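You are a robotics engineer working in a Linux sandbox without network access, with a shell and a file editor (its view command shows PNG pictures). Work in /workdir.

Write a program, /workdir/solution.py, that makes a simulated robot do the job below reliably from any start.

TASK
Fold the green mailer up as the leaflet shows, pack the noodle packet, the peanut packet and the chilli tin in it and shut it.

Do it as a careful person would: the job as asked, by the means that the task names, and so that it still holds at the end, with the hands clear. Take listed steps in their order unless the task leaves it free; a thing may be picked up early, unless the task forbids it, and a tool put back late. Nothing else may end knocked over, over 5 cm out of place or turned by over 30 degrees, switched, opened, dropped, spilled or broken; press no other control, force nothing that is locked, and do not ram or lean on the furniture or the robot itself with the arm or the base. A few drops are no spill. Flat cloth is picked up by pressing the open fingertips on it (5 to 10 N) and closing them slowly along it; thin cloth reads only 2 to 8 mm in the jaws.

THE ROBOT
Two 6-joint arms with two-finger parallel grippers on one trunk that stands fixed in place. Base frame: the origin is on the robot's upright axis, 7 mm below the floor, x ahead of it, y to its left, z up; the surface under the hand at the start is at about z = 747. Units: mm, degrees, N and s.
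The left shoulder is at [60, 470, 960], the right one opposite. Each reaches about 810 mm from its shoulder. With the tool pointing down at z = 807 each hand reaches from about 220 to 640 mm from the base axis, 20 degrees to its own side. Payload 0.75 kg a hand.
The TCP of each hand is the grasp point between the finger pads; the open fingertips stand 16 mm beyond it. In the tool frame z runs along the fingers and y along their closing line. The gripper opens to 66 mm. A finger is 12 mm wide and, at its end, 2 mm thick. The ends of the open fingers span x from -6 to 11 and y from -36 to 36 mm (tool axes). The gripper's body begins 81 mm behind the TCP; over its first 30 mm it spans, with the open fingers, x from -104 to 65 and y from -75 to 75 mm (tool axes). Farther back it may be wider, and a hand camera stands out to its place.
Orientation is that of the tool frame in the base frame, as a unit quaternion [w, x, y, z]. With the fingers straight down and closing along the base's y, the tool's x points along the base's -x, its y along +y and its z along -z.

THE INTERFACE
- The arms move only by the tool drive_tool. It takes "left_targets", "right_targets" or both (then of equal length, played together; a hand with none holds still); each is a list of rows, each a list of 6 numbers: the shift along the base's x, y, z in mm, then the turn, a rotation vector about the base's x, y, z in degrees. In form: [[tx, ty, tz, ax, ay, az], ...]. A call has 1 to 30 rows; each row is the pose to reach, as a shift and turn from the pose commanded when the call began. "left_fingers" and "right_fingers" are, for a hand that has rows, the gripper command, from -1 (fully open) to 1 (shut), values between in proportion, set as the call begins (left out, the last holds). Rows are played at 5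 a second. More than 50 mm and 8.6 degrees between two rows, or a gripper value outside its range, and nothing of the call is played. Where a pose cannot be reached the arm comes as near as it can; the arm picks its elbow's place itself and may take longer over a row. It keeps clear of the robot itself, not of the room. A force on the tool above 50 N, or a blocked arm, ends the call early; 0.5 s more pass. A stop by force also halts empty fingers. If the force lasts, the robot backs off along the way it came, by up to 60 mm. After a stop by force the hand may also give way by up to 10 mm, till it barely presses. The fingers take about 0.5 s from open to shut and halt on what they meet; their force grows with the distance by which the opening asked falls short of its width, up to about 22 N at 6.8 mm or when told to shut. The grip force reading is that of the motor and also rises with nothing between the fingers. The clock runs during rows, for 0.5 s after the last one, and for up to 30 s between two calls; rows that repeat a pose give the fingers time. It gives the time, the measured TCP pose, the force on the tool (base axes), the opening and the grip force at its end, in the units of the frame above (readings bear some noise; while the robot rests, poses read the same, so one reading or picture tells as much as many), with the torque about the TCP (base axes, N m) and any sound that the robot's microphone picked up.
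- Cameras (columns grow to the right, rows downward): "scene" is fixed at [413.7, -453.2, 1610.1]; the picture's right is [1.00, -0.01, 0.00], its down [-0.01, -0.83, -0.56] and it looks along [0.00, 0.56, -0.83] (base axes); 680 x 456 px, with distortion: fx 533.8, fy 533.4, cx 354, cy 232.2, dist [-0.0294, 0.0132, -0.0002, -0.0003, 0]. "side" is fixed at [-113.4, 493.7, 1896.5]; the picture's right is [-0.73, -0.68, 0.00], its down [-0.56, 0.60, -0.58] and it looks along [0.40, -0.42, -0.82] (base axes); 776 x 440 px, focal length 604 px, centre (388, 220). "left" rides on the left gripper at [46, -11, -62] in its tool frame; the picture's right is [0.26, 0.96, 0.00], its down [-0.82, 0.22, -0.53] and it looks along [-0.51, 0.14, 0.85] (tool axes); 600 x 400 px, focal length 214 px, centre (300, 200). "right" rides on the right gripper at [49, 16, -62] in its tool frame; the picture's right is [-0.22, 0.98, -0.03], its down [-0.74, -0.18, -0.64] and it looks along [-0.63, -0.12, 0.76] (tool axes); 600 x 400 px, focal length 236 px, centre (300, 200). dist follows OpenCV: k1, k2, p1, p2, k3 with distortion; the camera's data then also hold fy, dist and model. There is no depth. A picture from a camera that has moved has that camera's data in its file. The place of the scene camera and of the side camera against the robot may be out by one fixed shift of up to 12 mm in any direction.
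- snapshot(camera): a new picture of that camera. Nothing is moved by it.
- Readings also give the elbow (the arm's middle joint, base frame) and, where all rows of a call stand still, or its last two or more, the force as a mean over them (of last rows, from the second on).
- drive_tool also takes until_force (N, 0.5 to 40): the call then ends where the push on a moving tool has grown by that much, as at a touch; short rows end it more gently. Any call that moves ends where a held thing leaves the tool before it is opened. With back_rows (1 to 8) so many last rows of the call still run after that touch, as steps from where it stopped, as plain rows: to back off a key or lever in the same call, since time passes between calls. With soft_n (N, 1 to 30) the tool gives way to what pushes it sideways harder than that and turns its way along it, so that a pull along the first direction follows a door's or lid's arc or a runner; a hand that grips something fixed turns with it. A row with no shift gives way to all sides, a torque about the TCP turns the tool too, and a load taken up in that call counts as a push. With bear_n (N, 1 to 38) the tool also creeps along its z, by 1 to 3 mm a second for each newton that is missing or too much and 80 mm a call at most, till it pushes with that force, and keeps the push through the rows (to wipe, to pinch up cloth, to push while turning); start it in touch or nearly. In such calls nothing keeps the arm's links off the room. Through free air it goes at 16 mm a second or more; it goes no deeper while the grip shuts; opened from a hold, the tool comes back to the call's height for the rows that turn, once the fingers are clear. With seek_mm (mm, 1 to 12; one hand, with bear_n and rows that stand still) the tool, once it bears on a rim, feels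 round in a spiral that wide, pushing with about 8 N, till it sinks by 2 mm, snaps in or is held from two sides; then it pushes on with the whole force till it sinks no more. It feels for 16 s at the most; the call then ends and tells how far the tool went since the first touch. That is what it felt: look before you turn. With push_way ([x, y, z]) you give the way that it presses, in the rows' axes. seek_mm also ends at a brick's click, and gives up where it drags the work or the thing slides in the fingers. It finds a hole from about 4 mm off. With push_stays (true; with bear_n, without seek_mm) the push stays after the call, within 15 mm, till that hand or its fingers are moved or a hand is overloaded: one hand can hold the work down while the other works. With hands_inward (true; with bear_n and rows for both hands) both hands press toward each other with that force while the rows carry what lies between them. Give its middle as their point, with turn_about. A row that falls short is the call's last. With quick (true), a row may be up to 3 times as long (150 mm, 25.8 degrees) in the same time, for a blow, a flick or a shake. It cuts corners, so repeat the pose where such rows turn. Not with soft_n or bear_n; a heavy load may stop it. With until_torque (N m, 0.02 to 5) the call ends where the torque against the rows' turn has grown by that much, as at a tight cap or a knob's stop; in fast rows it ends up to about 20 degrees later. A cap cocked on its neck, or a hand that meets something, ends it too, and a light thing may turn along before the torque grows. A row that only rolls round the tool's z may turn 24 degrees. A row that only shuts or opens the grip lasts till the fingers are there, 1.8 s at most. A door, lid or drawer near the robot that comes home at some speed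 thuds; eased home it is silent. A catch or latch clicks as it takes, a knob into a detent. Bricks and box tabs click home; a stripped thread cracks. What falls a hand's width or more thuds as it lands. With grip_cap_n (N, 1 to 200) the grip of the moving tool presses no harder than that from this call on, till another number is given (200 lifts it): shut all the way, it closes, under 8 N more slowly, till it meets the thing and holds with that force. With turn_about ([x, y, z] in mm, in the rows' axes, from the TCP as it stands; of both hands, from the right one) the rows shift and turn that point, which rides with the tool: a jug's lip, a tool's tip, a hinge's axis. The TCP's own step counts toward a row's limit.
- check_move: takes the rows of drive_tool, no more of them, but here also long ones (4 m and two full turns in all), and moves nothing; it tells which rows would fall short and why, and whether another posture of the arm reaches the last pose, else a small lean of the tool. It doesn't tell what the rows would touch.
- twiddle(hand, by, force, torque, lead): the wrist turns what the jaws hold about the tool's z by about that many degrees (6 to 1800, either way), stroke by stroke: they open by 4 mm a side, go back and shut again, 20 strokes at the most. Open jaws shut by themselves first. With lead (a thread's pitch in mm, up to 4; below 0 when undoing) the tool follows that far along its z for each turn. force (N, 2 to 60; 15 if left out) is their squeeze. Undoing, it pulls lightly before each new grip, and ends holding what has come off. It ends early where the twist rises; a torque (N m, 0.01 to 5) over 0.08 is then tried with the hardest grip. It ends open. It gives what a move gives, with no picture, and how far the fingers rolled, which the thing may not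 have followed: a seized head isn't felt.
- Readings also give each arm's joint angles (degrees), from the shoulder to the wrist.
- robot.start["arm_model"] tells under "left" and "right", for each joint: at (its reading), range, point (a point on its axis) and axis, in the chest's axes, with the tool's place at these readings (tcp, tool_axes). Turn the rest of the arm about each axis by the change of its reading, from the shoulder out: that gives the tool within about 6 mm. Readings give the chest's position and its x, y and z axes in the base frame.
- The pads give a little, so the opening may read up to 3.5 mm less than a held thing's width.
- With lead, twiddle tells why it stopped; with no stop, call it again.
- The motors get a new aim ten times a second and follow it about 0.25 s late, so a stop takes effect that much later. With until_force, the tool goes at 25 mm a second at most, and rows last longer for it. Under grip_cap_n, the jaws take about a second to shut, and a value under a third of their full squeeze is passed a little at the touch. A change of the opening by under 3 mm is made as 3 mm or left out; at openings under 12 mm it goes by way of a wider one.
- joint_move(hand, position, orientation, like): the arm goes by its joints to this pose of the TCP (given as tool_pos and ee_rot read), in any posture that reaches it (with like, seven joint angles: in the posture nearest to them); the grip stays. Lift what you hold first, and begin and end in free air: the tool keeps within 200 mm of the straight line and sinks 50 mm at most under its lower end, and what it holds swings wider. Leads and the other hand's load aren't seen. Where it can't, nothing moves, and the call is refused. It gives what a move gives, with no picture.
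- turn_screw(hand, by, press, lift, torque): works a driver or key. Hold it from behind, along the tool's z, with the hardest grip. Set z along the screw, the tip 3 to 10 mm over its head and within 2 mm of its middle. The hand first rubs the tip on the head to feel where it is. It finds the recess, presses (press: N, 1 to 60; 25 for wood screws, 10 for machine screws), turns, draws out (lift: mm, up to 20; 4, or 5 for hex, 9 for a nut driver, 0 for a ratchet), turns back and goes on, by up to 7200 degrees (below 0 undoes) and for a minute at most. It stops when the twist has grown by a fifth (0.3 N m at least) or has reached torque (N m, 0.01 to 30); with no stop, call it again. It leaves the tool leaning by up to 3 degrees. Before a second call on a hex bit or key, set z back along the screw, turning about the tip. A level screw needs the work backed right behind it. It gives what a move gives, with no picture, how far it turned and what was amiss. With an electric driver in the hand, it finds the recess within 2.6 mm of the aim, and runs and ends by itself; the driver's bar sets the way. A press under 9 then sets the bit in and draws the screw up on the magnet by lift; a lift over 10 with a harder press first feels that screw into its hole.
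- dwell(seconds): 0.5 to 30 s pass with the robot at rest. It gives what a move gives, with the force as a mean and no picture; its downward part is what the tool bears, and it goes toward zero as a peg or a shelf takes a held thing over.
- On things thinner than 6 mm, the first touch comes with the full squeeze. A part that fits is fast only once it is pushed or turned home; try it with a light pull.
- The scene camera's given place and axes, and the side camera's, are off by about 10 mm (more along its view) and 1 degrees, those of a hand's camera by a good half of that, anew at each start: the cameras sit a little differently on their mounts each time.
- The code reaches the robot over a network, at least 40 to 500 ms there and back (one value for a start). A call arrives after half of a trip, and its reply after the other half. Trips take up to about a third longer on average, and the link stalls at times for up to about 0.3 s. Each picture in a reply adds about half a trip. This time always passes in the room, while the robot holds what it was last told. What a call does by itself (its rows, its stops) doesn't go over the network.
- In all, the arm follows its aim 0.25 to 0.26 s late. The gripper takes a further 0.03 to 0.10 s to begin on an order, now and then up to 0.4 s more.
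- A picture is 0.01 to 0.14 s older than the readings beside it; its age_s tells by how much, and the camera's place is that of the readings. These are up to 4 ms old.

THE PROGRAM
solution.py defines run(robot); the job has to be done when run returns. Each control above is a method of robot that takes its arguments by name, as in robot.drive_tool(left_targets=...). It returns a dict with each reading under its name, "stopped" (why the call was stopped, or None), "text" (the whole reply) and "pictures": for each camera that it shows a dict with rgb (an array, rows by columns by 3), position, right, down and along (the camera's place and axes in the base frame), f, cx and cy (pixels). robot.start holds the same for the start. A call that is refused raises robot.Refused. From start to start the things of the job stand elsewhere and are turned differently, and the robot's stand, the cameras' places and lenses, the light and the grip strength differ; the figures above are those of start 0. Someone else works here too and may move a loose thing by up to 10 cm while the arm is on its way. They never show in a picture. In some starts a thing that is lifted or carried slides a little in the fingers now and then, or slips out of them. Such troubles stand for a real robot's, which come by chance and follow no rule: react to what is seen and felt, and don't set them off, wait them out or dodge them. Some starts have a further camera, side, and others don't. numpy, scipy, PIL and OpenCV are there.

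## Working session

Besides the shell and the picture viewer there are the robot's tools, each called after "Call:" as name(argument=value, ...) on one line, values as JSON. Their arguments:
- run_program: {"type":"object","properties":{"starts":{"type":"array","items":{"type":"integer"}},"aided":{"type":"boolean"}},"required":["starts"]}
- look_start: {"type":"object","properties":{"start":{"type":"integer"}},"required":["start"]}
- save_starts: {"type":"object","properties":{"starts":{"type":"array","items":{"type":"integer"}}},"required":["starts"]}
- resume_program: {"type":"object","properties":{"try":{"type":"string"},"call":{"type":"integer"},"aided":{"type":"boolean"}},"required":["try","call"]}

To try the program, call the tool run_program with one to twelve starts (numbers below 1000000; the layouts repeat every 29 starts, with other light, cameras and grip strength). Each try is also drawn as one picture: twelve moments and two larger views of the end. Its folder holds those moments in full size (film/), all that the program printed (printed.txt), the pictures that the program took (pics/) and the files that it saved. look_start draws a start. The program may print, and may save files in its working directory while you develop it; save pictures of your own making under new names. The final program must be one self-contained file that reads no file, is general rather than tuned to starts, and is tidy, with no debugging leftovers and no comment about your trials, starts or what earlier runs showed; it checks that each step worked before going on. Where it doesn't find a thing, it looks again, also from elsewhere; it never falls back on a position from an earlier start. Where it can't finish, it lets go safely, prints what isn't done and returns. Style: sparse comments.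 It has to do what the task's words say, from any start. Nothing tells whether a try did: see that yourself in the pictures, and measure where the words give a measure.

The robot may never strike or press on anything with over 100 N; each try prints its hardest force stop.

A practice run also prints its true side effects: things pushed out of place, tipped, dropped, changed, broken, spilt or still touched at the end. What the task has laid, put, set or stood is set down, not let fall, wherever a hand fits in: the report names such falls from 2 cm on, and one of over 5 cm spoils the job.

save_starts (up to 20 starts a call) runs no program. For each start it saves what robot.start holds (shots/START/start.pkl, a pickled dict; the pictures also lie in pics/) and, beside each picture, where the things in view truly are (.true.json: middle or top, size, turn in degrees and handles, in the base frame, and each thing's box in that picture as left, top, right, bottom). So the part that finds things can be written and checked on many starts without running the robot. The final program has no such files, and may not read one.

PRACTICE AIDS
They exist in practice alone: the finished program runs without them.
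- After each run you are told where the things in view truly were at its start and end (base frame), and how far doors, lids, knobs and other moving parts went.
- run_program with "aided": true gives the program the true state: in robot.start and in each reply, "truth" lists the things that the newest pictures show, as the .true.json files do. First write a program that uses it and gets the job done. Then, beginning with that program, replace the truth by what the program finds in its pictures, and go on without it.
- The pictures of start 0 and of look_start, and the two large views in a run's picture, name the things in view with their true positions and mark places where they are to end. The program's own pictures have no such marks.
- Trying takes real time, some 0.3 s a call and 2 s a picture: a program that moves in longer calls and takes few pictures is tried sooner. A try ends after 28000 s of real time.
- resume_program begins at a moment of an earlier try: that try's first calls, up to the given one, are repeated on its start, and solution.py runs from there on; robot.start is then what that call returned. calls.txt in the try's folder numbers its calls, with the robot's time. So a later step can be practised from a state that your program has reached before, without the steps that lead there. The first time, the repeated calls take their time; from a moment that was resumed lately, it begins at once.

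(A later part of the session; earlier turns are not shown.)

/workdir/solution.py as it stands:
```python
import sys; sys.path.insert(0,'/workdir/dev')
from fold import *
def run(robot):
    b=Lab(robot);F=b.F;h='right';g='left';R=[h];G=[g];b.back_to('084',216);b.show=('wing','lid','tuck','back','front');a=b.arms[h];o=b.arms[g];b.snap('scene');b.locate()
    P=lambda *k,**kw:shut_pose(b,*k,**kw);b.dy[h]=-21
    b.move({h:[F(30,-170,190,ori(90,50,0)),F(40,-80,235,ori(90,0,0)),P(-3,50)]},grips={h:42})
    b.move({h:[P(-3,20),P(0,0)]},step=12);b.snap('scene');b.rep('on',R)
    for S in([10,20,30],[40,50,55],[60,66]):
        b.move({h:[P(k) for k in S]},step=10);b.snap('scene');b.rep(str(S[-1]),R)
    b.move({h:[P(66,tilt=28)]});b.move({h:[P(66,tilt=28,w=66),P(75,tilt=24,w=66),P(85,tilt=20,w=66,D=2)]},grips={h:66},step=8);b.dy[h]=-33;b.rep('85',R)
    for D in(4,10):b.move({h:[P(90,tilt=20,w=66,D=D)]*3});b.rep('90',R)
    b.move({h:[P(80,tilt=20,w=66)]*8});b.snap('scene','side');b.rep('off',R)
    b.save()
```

Call:
resume_program(try="084_start0", call=216, aided=true)

```text
start 0: the program crashed; ended at 404 s after 1 calls; force stops 0; side effects: kit box left side is still touched; kit box left roll is still touched; picture: runs/085_start0/film.png
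truly, at the start (base frame, mm): green mailer middle [368.0, -96.0, 749.0], turned -99.0 degrees; noodle packet middle [299.0, 245.0, 764.0], turned 94.0 degrees; green mailer inside top [372.0, -96.0, 750.0], turned -99.0 degrees; peanut packet middle [365.0, 238.0, 764.0], turned 97.0 degrees; chilli tin middle [504.0, 223.0, 764.0], turned 102.0 degrees; small goods board middle [394.0, 239.0, 751.0], turned -87.0 degrees; green mailer front wall middle [282.0, -81.0, 749.0], turned to 0.0 degrees (shut 90.0, open 0.0); green mailer left front ear middle [302.0, 32.0, 749.0], turned to -0.0 degrees (shut 90.0, open 0.0); green mailer left inner wall middle [400.0, 96.0, 749.0], turned to 0.0 degrees (shut 90.0, open 0.0); green mailer left outer wall middle [389.0, 28.0, 749.0], turned to -0.0 degrees (shut 90.0, open 0.0); green mailer left wall top middle [394.0, 62.0, 749.0], turned to 0.0 degrees (shut 90.0, open 0.0); green mailer right front ear middle [264.0, -195.0, 749.0], turned to -0.0 degrees (shut 90.0, open 0.0); green mailer right outer wall middle [348.0, -219.0, 749.0], turned to -0.0 degrees (shut 90.0, open 0.0); green mailer back wall middle [455.0, -110.0, 749.0], turned to -0.0 degrees (shut 90.0, open 0.0); green mailer left back ear middle [472.0, 3.0, 749.0], turned to 0.0 degrees (shut 90.0, open 0.0); green mailer right wall top middle [342.0, -253.0, 749.0], turned to 0.0 degrees (shut 90.0, open 0.0)
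truly, at the end (base frame, mm): green mailer middle [397.0, -81.0, 749.0], turned -99.0 degrees; noodle packet middle [299.0, 245.0, 764.0], turned 94.0 degrees; green mailer inside top [401.0, -81.0, 750.0], turned -99.0 degrees; peanut packet middle [365.0, 238.0, 764.0], turned 97.0 degrees; chilli tin middle [504.0, 223.0, 764.0], turned 102.0 degrees; green mailer left wall top middle [410.0, 8.0, 812.0], turned to 79.3 degrees (shut 90.0, open 0.0); green mailer left outer wall middle [411.0, 11.0, 781.0], turned to 90.4 degrees (shut 90.0, open 0.0); green mailer left inner wall middle [409.0, 4.0, 782.0], turned to 99.9 degrees (shut 90.0, open 0.0); green mailer left front ear middle [379.0, 13.0, 779.0], turned to 90.0 degrees (shut 90.0, open 0.0); green mailer left lid wing middle [444.0, -7.0, 868.0], turned to 94.9 degrees (shut 90.0, open 0.0); green mailer right lid wing middle [420.0, -165.0, 868.0], turned to 94.5 degrees (shut 90.0, open 0.0); green mailer right wall top middle [383.0, -170.0, 812.0], turned to 87.5 degrees (shut 90.0, open 0.0); green mailer right outer wall middle [383.0, -173.0, 781.0], turned to 89.6 degrees (shut 90.0, open 0.0); green mailer right inner wall middle [384.0, -166.0, 781.0], turned to 91.8 degrees (shut 90.0, open 0.0); green mailer front wall middle [341.0, -72.0, 780.0], turned to 89.7 degrees (shut 90.0, open 0.0); green mailer lid middle [455.0, -90.0, 867.0], turned to -1.0 degrees (shut 90.0, open 0.0)
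truly, parts that move: green mailer front wall turns from 90 (shut) to 0 (open) degrees: 0 at the start, 0 to 89.7 on the way, 89.7 at the end; green mailer left front ear turns from 90 (shut) to 0 (open) degrees: -0 at the start, -0 to 90 on the way, 90 at the end; green mailer left inner wall turns from 90 (shut) to 0 (open) degrees: 0 at the start, 0 to 100 on the way, 99.9 at the end; green mailer left outer wall turns from 90 (shut) to 0 (open) degrees: -0 at the start, -0 to 90.4 on the way, 90.4 at the end; green mailer left wall top turns from 90 (shut) to 0 (open) degrees: 0 at the start, 0 to 80.3 on the way, 79.3 at the end; green mailer right front ear turns from 90 (shut) to 0 (open) degrees: -0 at the start, -0 to -0 on the way, -0 at the end; green mailer right outer wall turns from 90 (shut) to 0 (open) degrees: -0 at the start, -0 to 89.6 on the way, 89.6 at the end; green mailer back wall turns from 90 (shut) to 0 (open) degrees: -0 at the start, -0 to 89.3 on the way, 89.3 at the end
Traceback (most recent call last):
  File "solution.py", line 6, in run
    b.move({h:[F(30,-170,190,ori(90,50,0)),F(40,-80,235,ori(90,0,0)),P(-3,50)]},grips={h:42})
    ~~~~~~^^^^^^^^^^^^^^^^^^^^^^^^^^^^^^^^^^^^^^^^^^^^^^^^^^^^^^^^^^^^^^^^^^^^^^^^^^^^^^^^^^^
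  File "/workdir/dev/motion.py", line 168, in move
    paths[s] = self.arms[s].joints_along(poses)
               ~~~~~~~~~~~~~~~~~~~~~~~~~^^^^^^^
  File "/workdir/dev/motion.py", line 86, in joints_along
    raise Stuck(f"the {self.side} hand does not reach {np.round(p)}")
motion.Stuck: the right hand does not reach [443. -92. 953.]
```

```bash
cd /workdir && cat >> dev/fold.py <<'E'
def shut_pose(b,lam,back=0,beta=20,r=84,w=42,tilt=None,D=0):
    return b.F(56.5-r*s(lam)+1.6*c(lam)-back*s(lam),0,63+r*c(lam)+1.6*s(lam)+back*c(lam),rot(V,-(lam-beta if tilt is None else tilt))@ori(90,np.interp(lam,(0,45),(25,0)),0),-w/2,f=(0,0,-D))
E
sed -i 's/F(40,-80,235,ori(90,0,0))/F(40,-80,235,ori(90,25,0))/' solution.py; ./mk
```

```text
ok 17
```

Call:
resume_program(try="084_start0", call=216, aided=true)

```text
start 0: the program ran to its end; ended at 422 s after 17 calls; force stops 0; side effects: kit box lid is still touched; kit box left side is still touched; picture: runs/086_start0/film.png
truly, at the start (base frame, mm): green mailer middle [368.0, -96.0, 749.0], turned -99.0 degrees; noodle packet middle [299.0, 245.0, 764.0], turned 94.0 degrees; green mailer inside top [372.0, -96.0, 750.0], turned -99.0 degrees; peanut packet middle [365.0, 238.0, 764.0], turned 97.0 degrees; chilli tin middle [504.0, 223.0, 764.0], turned 102.0 degrees; small goods board middle [394.0, 239.0, 751.0], turned -87.0 degrees; green mailer front wall middle [282.0, -81.0, 749.0], turned to 0.0 degrees (shut 90.0, open 0.0); green mailer left front ear middle [302.0, 32.0, 749.0], turned to -0.0 degrees (shut 90.0, open 0.0); green mailer left inner wall middle [400.0, 96.0, 749.0], turned to 0.0 degrees (shut 90.0, open 0.0); green mailer left outer wall middle [389.0, 28.0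, 749.0], turned to -0.0 degrees (shut 90.0, open 0.0); green mailer left wall top middle [394.0, 62.0, 749.0], turned to 0.0 degrees (shut 90.0, open 0.0); green mailer right front ear middle [264.0, -195.0, 749.0], turned to -0.0 degrees (shut 90.0, open 0.0); green mailer right outer wall middle [348.0, -219.0, 749.0], turned to -0.0 degrees (shut 90.0, open 0.0); green mailer back wall middle [455.0, -110.0, 749.0], turned to -0.0 degrees (shut 90.0, open 0.0); green mailer left back ear middle [472.0, 3.0, 749.0], turned to 0.0 degrees (shut 90.0, open 0.0); green mailer right wall top middle [342.0, -253.0, 749.0], turned to 0.0 degrees (shut 90.0, open 0.0)
truly, at the end (base frame, mm): noodle packet middle [299.0, 245.0, 764.0], turned 94.0 degrees; peanut packet middle [365.0, 238.0, 764.0], turned 97.0 degrees; chilli tin middle [504.0, 223.0, 764.0], turned 102.0 degrees; green mailer left wall top middle [410.0, 7.0, 812.0], turned to 79.3 degrees (shut 90.0, open 0.0); green mailer tuck flap middle [326.0, -71.0, 811.0], turned to 58.0 degrees (shut 90.0, open 0.0); green mailer left lid wing middle [405.0, -2.0, 799.0], turned to 94.9 degrees (shut 90.0, open 0.0); green mailer left outer wall middle [410.0, 11.0, 781.0], turned to 90.3 degrees (shut 90.0, open 0.0); green mailer front wall middle [341.0, -73.0, 780.0], turned to 90.7 degrees (shut 90.0, open 0.0); green mailer lid middle [398.0, -82.0, 822.0], turned to 78.2 degrees (shut 90.0, open 0.0); green mailer right lid wing middle [381.0, -160.0, 799.0], turned to 94.5 degrees (shut 90.0, open 0.0); green mailer right wall top middle [383.0, -171.0, 812.0], turned to 87.5 degrees (shut 90.0, open 0.0); green mailer right inner wall middle [384.0, -167.0, 781.0], turned to 91.8 degrees (shut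 90.0, open 0.0); green mailer right outer wall middle [383.0, -174.0, 781.0], turned to 89.6 degrees (shut 90.0, open 0.0); green mailer back wall middle [452.0, -90.0, 780.0], turned to 91.2 degrees (shut 90.0, open 0.0); small goods board middle [394.0, 239.0, 751.0], turned -87.0 degrees; mailer leaflet middle [789.0, -1.0, 880.0], turned -75.0 degrees
truly, parts that move: green mailer front wall turns from 90 (shut) to 0 (open) degrees: 0 at the start, 0 to 91.2 on the way, 90.7 at the end; green mailer left front ear turns from 90 (shut) to 0 (open) degrees: -0 at the start, -0 to -0 on the way, -0 at the end; green mailer left inner wall turns from 90 (shut) to 0 (open) degrees: 0 at the start, 0 to 99.9 on the way, 99.9 at the end; green mailer left outer wall turns from 90 (shut) to 0 (open) degrees: -0 at the start, -0 to 90.4 on the way, 90.3 at the end; green mailer left wall top turns from 90 (shut) to 0 (open) degrees: 0 at the start, 0 to 79.3 on the way, 79.3 at the end; green mailer right front ear turns from 90 (shut) to 0 (open) degrees: -0 at the start, -0 to -0 on the way, -0 at the end; green mailer right outer wall turns from 90 (shut) to 0 (open) degrees: -0 at the start, -0 to 89.6 on the way, 89.6 at the end; green mailer back wall turns from 90 (shut) to 0 (open) degrees: -0 at the start, -0 to 91.2 on the way, 91.2 at the end
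on       #220 r[ 67.4   0.8 174.5] e[ 9.3  0.8 27.5] F[ 5  1 14] L[  1   5 -12] w42 M[397 -81 749] -99/0 back=89 front=90 lid=-4 tuck=79 wingL=95 wingR=94
30       #222 r[ 18.5   2.6 150.8] e[ 2.6  2.6 14.3] F[2 0 3] L[-1 -2 -5] w42 M[397 -81 749] -99/0 back=91 front=90 lid=23 tuck=102 wingL=95 wingR=94
55       #224 r[-13.6   2.3 115.7] e[-2.1  2.3  3.3] F[-1  1  6] L[-1 -4  3] w42 M[397 -81 749] -99/0 back=91 front=90 lid=53 tuck=107 wingL=95 wingR=94
66       #226 r[-22.4   2.7 101.2] e[-2.8  2.7  2.5] F[0 2 4] L[ 0 -1  2] w42 M[397 -81 749] -98/0 back=91 front=90 lid=64 tuck=107 wingL=95 wingR=94
85       #228 r[-23.1  -0.6  73.3] e[ 4.  -0.6  1.4] F[-2 -7  4] L[ 0  2 -7] w66 M[397 -81 749] -98/0 front=90 lid=83 tuck=68 wingL=95 wingR=94
90       #229 r[-23.5  -0.6  68.5] e[ 4.  -0.6  3.9] F[ 2  1 13] L[ -1   0 -10] w66 M[397 -81 749] -98/0 front=91 lid=86 tuck=52 wingL=95 wingR=94
90       #230 r[-23.7  -0.3  67.5] e[ 3.8 -0.3  2.9] F[ 1 -2 19] L[ -1   0 -16] w66 M[397 -81 749] -98/0 front=91 lid=87 tuck=42 wingL=95 wingR=94
off      #233 r[-24.1  -0.6  80.2] e[ 1.9 -0.6  1.1] F[-1 -1 -4] L[ 0  1 -2] w66 back=91 front=91 lid=78 tuck=58 wingL=95 wingR=94
real 57
```

```bash
cd /workdir && ls . dev tools && wc -l dev/*.py && cat solution.py
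```

```text
.:
dev
mk
pics
runs
shots
solution.py
start0
tools
view

dev:
__pycache__
fold.py
geo.py
kin.py
lab.py
lib0.py
motion.py
steps.py
vis.py

tools:
bundle0.py
calib1.py
calib2.py
grip.py
layouts.py
mock.py
montage.py
rect.py
sag.py
st.py
stiff.py
stiff2.py
tab.py
  255 dev/fold.py
   96 dev/geo.py
   85 dev/kin.py
  115 dev/lab.py
   44 dev/lib0.py
  169 dev/motion.py
   56 dev/steps.py
  145 dev/vis.py
  965 total
import sys; sys.path.insert(0,'/workdir/dev')
from fold import *
def run(robot):
    b=Lab(robot);F=b.F;h='right';g='left';R=[h];G=[g];b.back_to('084',216);b.show=('wing','lid','tuck','back','front');a=b.arms[h];o=b.arms[g];b.snap('scene');b.locate()
    P=lambda *k,**kw:shut_pose(b,*k,**kw);b.dy[h]=-21
    b.move({h:[F(30,-170,190,ori(90,50,0)),F(40,-80,235,ori(90,25,0)),P(-3,50)]},grips={h:42})
    b.move({h:[P(-3,20),P(0,0)]},step=12);b.snap('scene');b.rep('on',R)
    for S in([10,20,30],[40,50,55],[60,66]):
        b.move({h:[P(k) for k in S]},step=10);b.snap('scene');b.rep(str(S[-1]),R)
    b.move({h:[P(66,tilt=28)]});b.move({h:[P(66,tilt=28,w=66),P(75,tilt=24,w=66),P(85,tilt=20,w=66,D=2)]},grips={h:66},step=8);b.dy[h]=-33;b.rep('85',R)
    for D in(4,10):b.move({h:[P(90,tilt=20,w=66,D=D)]*3});b.rep('90',R)
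    b.move({h:[P(80,tilt=20,w=66)]*8});b.snap('scene','side');b.rep('off',R)
    b.save()
```

```bash
cd /workdir && cat dev/kin.py dev/motion.py dev/lab.py dev/steps.py
```

```text
import numpy as np
from scipy.spatial.transform import Rotation as Rot

JOINTS = [0, 1, 3, 4, 5, 6]


def unit(v):
    v = np.asarray(v, float)
    return v / np.linalg.norm(v)


def rot(axis, deg):
    x, y, z = axis
    c, s = np.cos(np.radians(deg)), np.sin(np.radians(deg))
    k = 1 - c
    return np.array([[c + x * x * k, x * y * k - z * s, x * z * k + y * s],
                     [x * y * k + z * s, c + y * y * k, y * z * k - x * s],
                     [x * z * k - y * s, y * z * k + x * s, c + z * z * k]])


def expm(deg):
    n = np.linalg.norm(deg)
    return np.eye(3) if n < 1e-12 else rot(np.asarray(deg) / n, n)


def logm(R):
    return Rot.from_matrix(R).as_rotvec(degrees=True)


def from_quat(q):
    return Rot.from_quat([q[1], q[2], q[3], q[0]]).as_matrix()


def to_quat(R):
    x, y, z, w = Rot.from_matrix(R).as_quat()
    return [float(w), float(x), float(y), float(z)]


class Chain:
    def __init__(self, start, side):
        m = start["arm_model"][side]
        origin = np.array(start["chest position"])
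        self.at = np.array(m["at"])[JOINTS]
        self.range = np.array(m["range"])[JOINTS]
        self.points = np.array(m["point"])[JOINTS] + origin
        self.axes = np.array([unit(m["axis"][j]) for j in JOINTS])
        self.tcp = np.array(m["tcp"]) + origin
        self.R = Rot.from_matrix(np.array(m["tool_axes"]).T).as_matrix()
        tcp, self.R0, points, axes = self.fk(np.array([0, 0, 90.0, 0, 0, 0]), True)
        self.shoulder = points[1]
        self.upper, self.fore = points[2] - points[1], points[4] - points[2]
        self.hand = self.R0.T @ (tcp - points[4])
        self.signs = np.sign(axes[range(6), [2, 1, 1, 0, 1, 0]])

    def fk(self, q, full=False):
        R, t = np.eye(3), np.zeros(3)
        points, axes = [], []
        for p, a, d in zip(self.points, self.axes, q - self.at):
            points.append(R @ p + t)
            axes.append(R @ a)
            R = R @ rot(a, d)
            t = points[-1] - R @ p
        if full:
            return R @ self.tcp + t, R @ self.R, np.array(points), np.array(axes)
        return R @ self.tcp + t, R @ self.R

    def ik(self, p, R, near):
        """The joint angles nearest to `near`, and by how many degrees they stay inside their ranges."""
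        w = p - R @ self.hand - self.shoulder
        a, b, c = np.linalg.norm(self.upper), np.linalg.norm(self.fore), np.linalg.norm(w)
        yaw = np.degrees(np.arctan2(w[1], w[0]))
        rise = np.arcsin(w[2] / c)
        upper = rise + np.arccos(min(1, (a * a + c * c - b * b) / (2 * a * c)))
        fore = rise - np.arccos(min(1, (b * b + c * c - a * a) / (2 * b * c)))
        lift = np.degrees(np.arctan2(self.upper[2], self.upper[0]) - upper)
        pitch = np.degrees(np.arctan2(self.fore[2], self.fore[0]) - fore)
        M = (rot((0, 0, 1), yaw) @ rot((0, 1, 0), pitch)).T @ R @ self.R0.T
        best = None
        for s in (1, -1):
            wrist = np.degrees([np.arctan2(s * M[1, 0], -s * M[2, 0]), s * np.arccos(np.clip(M[0, 0], -1, 1)),
                                np.arctan2(s * M[0, 1], s * M[0, 2])])
            q = np.r_[yaw, lift, 90 + pitch - lift, wrist] * self.signs
            if best is None or np.abs(q - near).sum() < np.abs(best - near).sum():
                best = q
        return best, min((best - self.range[:, 0]).min(), (self.range[:, 1] - best).min(), a + b - c)
import numpy as np
from kin import *

X, Y, Z = np.eye(3)
SIDES = ("left", "right")
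TIP = np.array([3.5, 0.0, 15.5])
STIFFNESS = np.array([70, 175, 240, 60, 135, 14]) * 1e3 * np.pi / 180


class Stuck(Exception):
    pass


def frame(along, closing):
    z = unit(along)
    y = unit(closing - z * (z @ closing))
    return np.c_[np.cross(y, z), y, z]


class Arm:
    """One arm with its joint offsets, sag and friction. Poses are those of the shut fingertips."""

    def __init__(self, start, side):
        self.side = side
        self.chain = Chain(start, side)
        self.offset = np.zeros(6)
        self.friction = np.array([0.26, 0.66, 0.42, 0.2, 0.15, 0.35])
        self.weight = np.ones(6)
        self.samples = []
        self.drift = np.zeros(3)
        self.read(start)
        self.resync()
        self.q_cmd = self.q - self.sag(self.q)

    def read(self, reply):
        rough = np.array(reply[self.side + "_joint angles"])[JOINTS]
        self.tcp = np.array(reply[self.side + "_tool_pos"])
        p, _, points, axes = self.chain.fk(rough, True)
        J = np.cross(axes, p - points).T * np.pi / 180
        self.q = rough + J.T @ np.linalg.solve(J @ J.T + np.eye(3), self.tcp - p)
        self.width = reply[self.side + "_width"]
        self.force = np.array(reply[self.side + "_contact_force"])

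    def resync(self):
        self.q_cmd = self.q.copy()
        self.q_aim = self.q.copy()
        self.push = np.zeros(6)
        self.lead = np.zeros(6)

    def sag(self, q):
        p, R, P, A = self.chain.fk(q, True)
        lever = np.cross([P[2] - P[1], P[4] - P[2], p - P[4], 100 * R[:, 0]], -1e-3 * Z) @ A.T
        gain = [[0, 3.6, 0, 0, 0, 0], [0, 1.45, 1.8, 0, 0, 0], [0, 0.9, 0.9, 2.6, 1.9, 0], [0, 0, 0, 0, 0, -1.8]]
        return np.sum(lever * gain, 0) * self.weight

    def give(self, q, push):
        p, R, points, axes = self.chain.fk(q, True)
        return (np.cross(axes, p + R @ TIP - points) @ push[:3] + axes @ push[3:]) / STIFFNESS

    def load(self, at=np.zeros(3)):
        """The force with which the hand pushes, from how far the joints trail their aims."""
        p, R, points, axes = self.chain.fk(self.q, True)
        lever = np.cross(axes, p + R @ (TIP + at) - points) / STIFFNESS[:, None]
        trail = self.q_aim + self.give(self.q_aim, self.push) - self.q
        return np.linalg.lstsq(lever / self.friction[:, None], trail / self.friction, rcond=None)[0]

    def tip_at(self, q):
        p, R = self.chain.fk(q + self.offset)
        return p + R @ TIP, R

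    def pose(self):
        return self.tip_at(self.q)

    def aim(self):
        return (*self.tip_at(self.q_aim), self.push)

    def solve(self, p, R, seed=None):
        q, room = self.chain.ik(p - R @ TIP, R, (self.q_aim if seed is None else seed) + self.offset)
        return q - self.offset, room

    def joints_along(self, poses):
        out, q = [], self.q_aim
        for p, R, push in poses:
            q, room = self.solve(p, R, q)
            if room < 1.5:
                raise Stuck(f"the {self.side} hand does not reach {np.round(p)}")
            out.append((q, push))
        return out

    def commands(self, path):
        """Motor aims that lead each joint by its friction and hold it up against its sag."""
        out, lead = [], self.lead
        at = self.q_aim + self.give(self.q_aim, self.push) if self.push.any() else self.q
        for q, push in path:
            free = q + self.give(q, push)
            moves = np.abs(free - at) > 0.04
            lead, at = np.where(moves, np.sign(free - at), lead), np.where(moves, free, at)
            out.append((q, free - self.sag(q) + lead * self.friction, lead, push))
        return out


def between(a, b, step, turn):
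    w = logm(b[1] @ a[1].T)
    n = int(max(1, np.ceil(np.linalg.norm(b[0] - a[0]) / step), np.ceil(np.linalg.norm(w) / turn)))
    fa, fb = (pose[2] if len(pose) > 2 else np.zeros(6) for pose in (a, b))
    return [(a[0] + (b[0] - a[0]) * k, expm(w * k) @ a[1], fa + (fb - fa) * k) for k in np.arange(1, n + 1) / n]


class Body:
    def __init__(self, robot, model=None):
        self.robot = robot
        self.reply = robot.start
        self.arms = {s: Arm({**robot.start, **(model or {})}, s) for s in SIDES}
        self.sounds = []

    def take(self, reply):
        self.reply = reply
        for arm in self.arms.values():
            arm.read(reply)

    def jump(self, side, pose, seed=None):
        arm = self.arms[side]
        q, room = arm.solve(*pose[:2], seed)
        if room < 1.5:
            raise Stuck(f"the {side} hand does not reach {np.round(pose[0])}")
        q, q_cmd, lead, arm.push = arm.commands([(q, np.zeros(6))])[0]
        p, R = arm.chain.fk(q_cmd)
        self.take(self.robot.joint_move(hand=side, position=p.tolist(), orientation=to_quat(R), like=np.insert(q_cmd, 2, 0).tolist()))
        arm.q_aim, arm.q_cmd, arm.lead = q, q_cmd, lead

    def play(self, paths, grips=None, **options):
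        """Plays joint paths, one row a point. Returns why it stopped early, or None."""
        count = max(len(p) for p in paths.values())
        plans = {s: self.arms[s].commands(list(p) + [p[-1]] * (count - len(p))) for s, p in paths.items()}
        rows = {s: [] for s in plans}
        last = {s: self.arms[s].chain.fk(self.arms[s].q_cmd) for s in plans}
        for i in range(count):
            poses = {s: self.arms[s].chain.fk(plans[s][i][1]) for s in plans}
            parts = {s: between(last[s], poses[s], 48, 8.4) for s in plans}
            n = max(len(p) for p in parts.values())
            for s, part in parts.items():
                rows[s] += [(pose, plans[s][i]) for pose in part + [poses[s]] * (n - len(part))]
            last = poses
        origin = {s: self.arms[s].chain.fk(self.arms[s].q_cmd) for s in plans}
        for i in range(0, len(next(iter(rows.values()))), 30):
            args = dict(options)
            for s, (p0, R0, *_) in origin.items():
                args[s + "_targets"] = [np.r_[p - p0, logm(R @ R0.T)].tolist() for (p, R, *_), _ in rows[s][i:i + 30]]
                if grips and s in grips and i == 0:
                    args[s + "_fingers"] = float(np.clip(1 - grips[s] / 33, -1, 1))
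            self.take(self.robot.drive_tool(**args))
            for s in plans:
                arm = self.arms[s]
                origin[s], (arm.q_aim, arm.q_cmd, arm.lead, arm.push) = rows[s][i:i + 30][-1]
            if self.reply["stopped"]:
                for s in plans:
                    self.arms[s].resync()
                return self.reply["stopped"]
        return None

    def move(self, ways, step=35, turn=7, grips=None, **options):
        paths = {}
        for s, way in ways.items():
            poses, last = [], self.arms[s].aim()
            for pose in way:
                poses += between(last, pose, step, turn)
                last = pose
            paths[s] = self.arms[s].joints_along(poses)
        return self.play(paths, grips, **options)
import numpy as np,pickle,time
from motion import *
from vis import *
np.set_printoptions(precision=1,suppress=True,linewidth=200)
NAMES={'front wall':'front','back wall':'back','lid':'lid','tuck flap':'tuck'}
for a,n in(('left','L'),('right','R')):
    for k,v in{'outer wall':'outer','wall top':'top','inner wall':'inner','front ear':'fear','back ear':'bear','lid wing':'wing'}.items():NAMES[a+' '+k]=v+n
def tstate(tr):
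    A={};M=None
    for t in tr or []:
        if t['name']=='green mailer':M=t
        elif t['name'][13:] in NAMES and 'now' in t:A[NAMES[t['name'][13:]]]=t['now']
    return M,A
def lean(az,tilt):
    return rot(Z,az)@np.array([np.sin(np.radians(tilt)),0,-np.cos(np.radians(tilt))])
def ori(az,tilt,roll):
    """fingers point toward azimuth az, tilt from vertical. roll 0: block on the upper side, hand camera beneath, closing line level"""
    return rot(Z,az)@rot(Y,-tilt)@rot(Z,roll)@np.diag([-1.,1,-1])
class Lab(Body):
    show=''
    def __init__(s,robot,run='/workdir/runs/004_start0'):
        st,_=pickle.load(open(run+'/log.pkl','rb'))
        super().__init__(robot,{'arm_model':st['arm_model']})
        s.x=np.load(run+'/cal.npy');s.arms['left'].offset=s.x[4:10];s.arms['right'].offset=s.x[16:22]
        s.log=[];s.states={};s.n0=0;s.dy={'left':0,'right':0};s.locate();s.t0=time.time()
    def locate(s):
        M,_=tstate(s.reply.get('truth'));s.Rm=rot(Z,M['yaw']+90+s.x[3]);s.tm=np.array(M['centre'])+s.x[:3]
    def P(s,u,v,z,R): return s.Rm@[u,v,z]+s.tm,s.Rm@R
    def take(s,r):
        super().take(r)
        ex={k:v for k,v in r.items() if not k.startswith(('left_','right_','chest','text','time','truth','pictures','stops so','stopped in')) and 'joints allow' not in k and v}
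        if ex:print('  !',ex)
    def keep(s):
        s.states[s.robot._n-1+s.n0]={h:(a.q_cmd,a.q_aim,a.push,a.lead) for h,a in s.arms.items()},s.reply.get('truth');pickle.dump(s.states,open('states.pkl','wb'))
    def play(s,*a,**k):r=super().play(*a,**k);s.keep();return r
    def jump(s,*a,**k):super().jump(*a,**k);s.keep()
    def back_to(s,run,n):
        import glob
        S=pickle.load(open(glob.glob(f'/workdir/runs/{run}*/states.pkl')[0],'rb'));s.states={k:v for k,v in S.items() if k<=n};st,tr=S[max(s.states)];s.n0=n
        for h,v in st.items():
            a=s.arms[h];a.q_cmd,a.q_aim,a.push,a.lead=v
            if type(s.robot).__name__=='Mock':a.q_cmd=v[1]-a.sag(v[1]);s.robot.q[h]=a.q_cmd.copy();s.robot.qr[h]=v[1].copy();a.q=v[1].copy();s.reply['truth']=s.robot.r['truth']=tr
        s.locate()
    def rep(s,tag='',hs=SIDES):
        M,A=tstate(s.reply.get('truth'));o=f"{tag:8s} #{s.robot._n-1+s.n0}"
        for h in hs:
            a=s.arms[h];d=s.dy[h];p,R=a.pose();pa,Ra,_=a.aim();p=p+R[:,1]*d;e=(p-pa-Ra[:,1]*d)@s.Rm;p=(p-s.tm)@s.Rm
            o+=f" {h[0]}{p} e{e} F{(a.force@s.Rm).round().astype(int)} L{(a.load(Y*s.dy[h])@s.Rm).round().astype(int)} w{a.width:.0f}"
        if M:o+=f" M{np.array(M['centre']).astype(int)} {M['yaw']:.0f}/{M['tilt']:.0f}"
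        print(o,' '.join(f'{k}={v:.0f}' for k,v in sorted(A.items()) if abs(v)>.9 and k.startswith(s.show)))
    def snap(s,*cs):
        for c in cs:
            r=s.robot.snapshot(camera=c);s.log.append(('pic',c,r['pictures'][c],s.reply,r.get('truth')));s.reply={**s.reply,'truth':r.get('truth')}
    def save(s): pickle.dump((s.robot.start,s.log),open('log.pkl','wb'));print('real',round(time.time()-s.t0))
    def F(s,u,v,z,R,dy=0,dx=0,f=(0,0,0)):
        p,R=s.P(u,v,z,R);o=R[:,1]*dy+R[:,0]*dx;f=s.Rm@f;return p-o,R,np.r_[f,np.cross(o,f)]
    def ang(s,*names):
        A=tstate(s.reply.get('truth'))[1];return '/'.join(f"{A.get(n,np.nan):.0f}" for n in names)
    def rel(s,h,dy=0):
        M,_=tstate(s.reply.get('truth'));p,R=s.arms[h].pose()
        return (p+R[:,1]*dy-np.array(M['centre'])-s.x[:3])@rot(Z,M['yaw']+90+s.x[3])
c=lambda t:np.cos(np.radians(t));s=lambda t:np.sin(np.radians(t));tn=lambda t:np.tan(np.radians(t))
U,V=X,Y
def T(tu,tv,closing):
    """fingers point down and toward +u by tu, toward +v by tv"""
    return frame(rot(X,tv)@rot(Y,-tu)@-Z,np.array(closing,float))
def wrench(pose,f,at=np.zeros(3)): return (pose[0],pose[1],np.r_[f,np.cross(pose[1]@at,f)])
def follow(b,h,steps,dy=0,f=0,chunk=2,every=0,fmax=25,grips=None,names=()):
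    """steps: (point, R, normal) in the mailer frame"""
    a=b.arms[h];at=Y*dy;b.dy[h]=dy;out=[]
    for i in range(0,len(steps),chunk):
        part=steps[i:i+chunk]
        r=b.move({h:[b.F(*p,R,dy,f=f*np.array(n)) for p,R,n in part]},step=12,grips=grips);grips=None
        n=b.Rm@part[-1][2];pt=lambda pose:pose[0]+pose[1]@at
        soft=n@(pt(a.tip_at(a.q_aim+a.give(a.q_aim,wrench(a.aim(),n,at)[2])))-pt(a.aim()));e=n@(pt(a.aim())-pt(a.pose()))
        out.append(f"{b.ang(*names)}:{f+e/soft:.0f}N{e:+.0f}");f=float(np.clip(f+.8*e/soft,0,fmax))
        if r:break
    print('  ',' '.join(out));return f
def hold(b,h,u,v,R,w=50,f=26,z=5.5):
    b.move({h:[b.F(u,v,25,R),b.F(u,v,z+3,R)]},grips={h:w});b.move({h:[b.F(u,v,z,R,f=(0,0,-k)) for k in(0,f/4,f*.6,f)]});b.dy[h]=0;b.locate()
def up(b,h,d):
    p,R=b.arms[h].pose();b.move({h:[(p+b.Rm@np.array(k,float),R) for k in d]})
def drag(b,h,x,y,yaw,f=9):
    p,R=b.arms[h].pose();b.locate();d=yaw-logm(b.Rm)[2];t=np.array([x,y,b.tm[2]])
    b.move({h:[wrench((b.tm+(t-b.tm)*k+rot(Z,d*k)@(p-b.tm),rot(Z,d*k)@R),-f*Z) for k in np.linspace(0,1,12)]})
    if type(b.robot).__name__=='Mock':M=tstate(b.reply['truth'])[0];M['centre'][:2]=x,y;M['yaw']=yaw-90
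    b.locate()
def ready(b,h,poses,rise=0):
    a=b.arms[h];best=None
    q0,_=a.solve(*poses[0][:2]);flip=q0+a.offset;flip[[3,5]]-=180*np.sign(flip[[3,5]]);flip[4]*=-1
    for k,seed in enumerate((q0,flip-a.offset)):
        q=seed;room=99;pitch=99
        for p0,p1 in zip(poses[:1]+poses,poses):
            for p,R,_ in between(p0,p1,30,8):
                q1,r=a.solve(p,R,q);room=min(room,r,50-np.abs(q1-q).max());q=q1;pitch=min(pitch,abs(q[4]))
        if best is None or (best[0]<10 and room>best[0]):best=(room,seed,k,pitch)
    if best[0]<8 or best[3]<12:print('   ready',h,'room %.0f pitch %.0f'%(best[0],best[3]))
    if best[2] or np.abs(best[1]-a.q)[3:].max()>120:
        sg=1 if h=='left' else -1;qp,_=a.solve(np.array([350,440*sg,900.]),ori(0,0,0))
        for q in(a.q_aim,best[1]):
            q=np.r_[qp[:3],q[3:]];b.jump(h,a.tip_at(q),q)
    elif rise:
        p,R=a.pose();z=b.tm[2]+rise+60
        if p[2]<z:b.jump(h,(np.r_[p[:2],z],R))
        b.jump(h,(np.r_[poses[0][0][:2],z],poses[0][1]),best[1])
    b.jump(h,poses[0],best[1])
def brace(b,h,f):
    p,R,w=b.arms[h].aim();return (p,R,np.r_[(b.Rm@np.array(f,float))[:2],w[2],0,0,0])
def mark(b,name):
    pickle.dump({h:(a.q_cmd,a.q_aim,a.push,a.lead) for h,a in b.arms.items()},open(f'mark_{name}.pkl','wb'));print('MARK',name,b.robot._n)
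def resume(b,run,name):
    import glob
    for h,v in pickle.load(open(glob.glob(f'/workdir/runs/{run}*/mark_{name}.pkl')[0],'rb')).items():
        a=b.arms[h];a.q_cmd,a.q_aim,a.push,a.lead=v
        if type(b.robot).__name__=='Mock':b.robot.q[h]=v[0].copy();b.robot.qr[h]=v[1].copy();a.q=v[1].copy()
from lab import *
def wall_pose(sg,th,r,e,delta,phi):
    """contact on the outer face of the right ear, e along the ear from its crease (below 0: on the wall)"""
    rr=np.array([sg*c(th),0,s(th)]);n=np.array([-sg*s(th),0,c(th)]);ee=-V*c(delta)+n*s(delta);m=V*s(delta)+n*c(delta)
    p=np.array([sg*56.5,-90,0])+r*rr+(e*ee-1.6*m if e>0 else -e*V-1.6*n)
    return p,frame(-(ee*c(phi)+rr*s(phi)),m),n
def enter(b,sg):
    F=b.F;R=ori(90,55,-90);dy=-33;u=80*sg;b.dy['right']=dy;name='bearR' if sg>0 else 'fearR'
    def arc(t,r,f=0): return F(u,-90-r*c(t),r*s(t),R,dy,f=(0,f*c(t),-f*s(t)))
    for N in(10,10,12):
        b.move({'right':[arc(15,62),arc(5,60),arc(.2,58)]},step=8,grips={'right':66})
        b.move({'right':[arc(.2,55),arc(.2,52,1),arc(.2,52,N/2),arc(.2,52,N),arc(.2,52,N),arc(.2,52,N)]+[arc(t,52,N) for t in (3,8,14,20,24)]+[arc(20,52,N/2),arc(15,62)]});b.rep('free',['right']);b.locate()
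        if float(b.ang(name))>1.5:break
    b.move({'right':[arc(2,62),arc(.5,57),arc(.5,46,3)]},step=5);b.rep('under',['right'])
CARRY=((0,26,42,12,0),(0,30,34,24,0),(3,36,22,35,0),(8,42,10,35,3),(14,46,0,33,6),(20,47,-8,28,9),(26,47,-8,24,12),(32,47,-8,21,14),(38,47,-8,18,16),(44,47,-8,15,17),(50,47,-8,12,18),(56,47,-8,8,19),(62,47,-8,4,20),(68,47,-8,0,20),(74,47,-8,-4,20),(80,47,-8,-8,20))
def carry(sg):
    out=[]
    for th,r,e,d,phi in CARRY:
        p,_,n=wall_pose(sg,th,r,e,d,phi);out.append((p,wall_pose(sg,th,r,e,max(d,35-th),phi)[1],n))
    return out
def top_fork(th,r,v=-20,phi=90):
    p,R,n=wall_pose(-1,th,r,-90-v,0,phi);return (*(p+1.6*n),R)
def rehold(b,h,u,v,R,w=66,f=20):
    up(b,h,[(0,0,15)]);hold(b,h,u,v,R,w,f)
def low(b,u,v,z,az,tilt=50,f=(0,0,0)):return b.F(u,v,z,ori(az,tilt,-90),-33,f=f)
def free_strip(b):
    a=b.arms['right'];E=-224.6;b.dy['right']=-33
    def L(z,d,N=0,D=0,t=25):return low(b,0,E+d,z,90,t,(0,N,-D))
    b.move({'right':[L(6,-6),L(0,-5),L(-1.3,-5,0,1),L(-1.3,-5,0,3)]},step=8,grips={'right':66})
    b.play({'right':a.joints_along([L(-1.3,-3,2,3),L(-1.3,-1,4,3),L(-1.3,0,6,3),L(-1.3,0,7,3),L(-1.3,0,7,3),L(-1.3,0,6,1),L(6,0,5),L(16,1,5),L(26,2.6,5),L(30,0,0),L(30,-10,0)])});b.rep('freed',['right']);b.locate()
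def scoop(b,u):
    b.move({'right':[low(b,u,-236,20,90),low(b,u,-233,0,90)]},step=15)
    b.move({'right':[low(b,u,-232,-.5,90,f=(0,0,-3)),low(b,u,-214,-.5,90,f=(0,3,-2)),low(b,u,-208,12,90)]},step=4);b.rep('under',['right'])
OTHER={'left':'right','right':'left'}
def prise(b,h,piv,az,r0,top=34,N=8,tilt=6,roll=-90):
    a=b.arms[h];o=OTHER[h];dy=33*np.sign(roll);b.dy[h]=dy;d=rot(Z,az)@U
    def arc(t,dr,N=0,D=0):
        e=-d*c(t)+Z*s(t)
        return b.F(*(np.r_[piv,-.5]+(r0+dr)*e),ori(az,tilt,roll),dy,f=-N*e-D*Z)
    def go(L):b.play({h:a.joints_along([arc(*x) for x in L]),o:b.arms[o].joints_along([brace(b,o,-.4*x[2]*d) for x in L])})
    b.move({h:[arc(10,6),arc(2,4),arc(0,4,0,1),arc(0,4,0,4)]},step=8,grips={h:66})
    go([(0,4-k*4,N*k,4) for k in np.linspace(.2,1,6)]+[(0,0,N,D) for D in np.linspace(4,0,10)]);b.rep('dock',[h])
    p,R=a.pose();q=(p+R[:,1]*dy-b.tm)@b.Rm;piv=np.array(piv)+((q[:2]-piv)@d[:2]+r0)*d[:2]
    go([(t,0,N) for t in[0,.7,1.4,2.5,4]+list(range(7,top+1,3))]+[(top,0,N*.7)]*10);b.rep('prise',[h])
    go([(top-4,0,N*.5),(top-8,0,N*.2),(top-10,4,0),(top-10,10,0)]);b.rep('let',[h]);b.locate()
def need(b,name,lo):
    if type(b.robot).__name__!='Mock' and not float(b.ang(name))>=lo:b.save();raise SystemExit(f'abort {name} {b.ang(name)}')
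def free_strip(b,h='right',cap=4):
    a=b.arms[h];sg=1 if h=='left' else -1;b.dy[h]=-33;N=1.5*cap
    def L(t,N=0,D=0,dr=4):
        e=sg*V*c(t)+Z*s(t);return low(b,*(sg*V*(134.6+dr)+90*e),-90*sg,10,-N*e-D*Z)
    def go(S,**k):b.play({h:a.joints_along([L(*x) for x in S])},**k);b.rep('prise',[h])
    b.move({h:[L(6),L(1.5),L(0,0,1),L(0,0,3)]},step=8,grips={h:66})
    go([(0,2,D) for D in (3,2,1,1,1,3,6,9,12,12)],grips={h:20},grip_cap_n=2)
    go([(0,N,D) for D in (12,10,8,6,4,3,2)]+[(t,N) for t in(0,.5,1,2,3,5,7,10,13,16,19,22,25,28,30,30,30,30,30,30,30)],grips={h:20},grip_cap_n=cap)
    go([(30,0),(28,0,0,12)],grips={h:66},grip_cap_n=200);b.locate()
```

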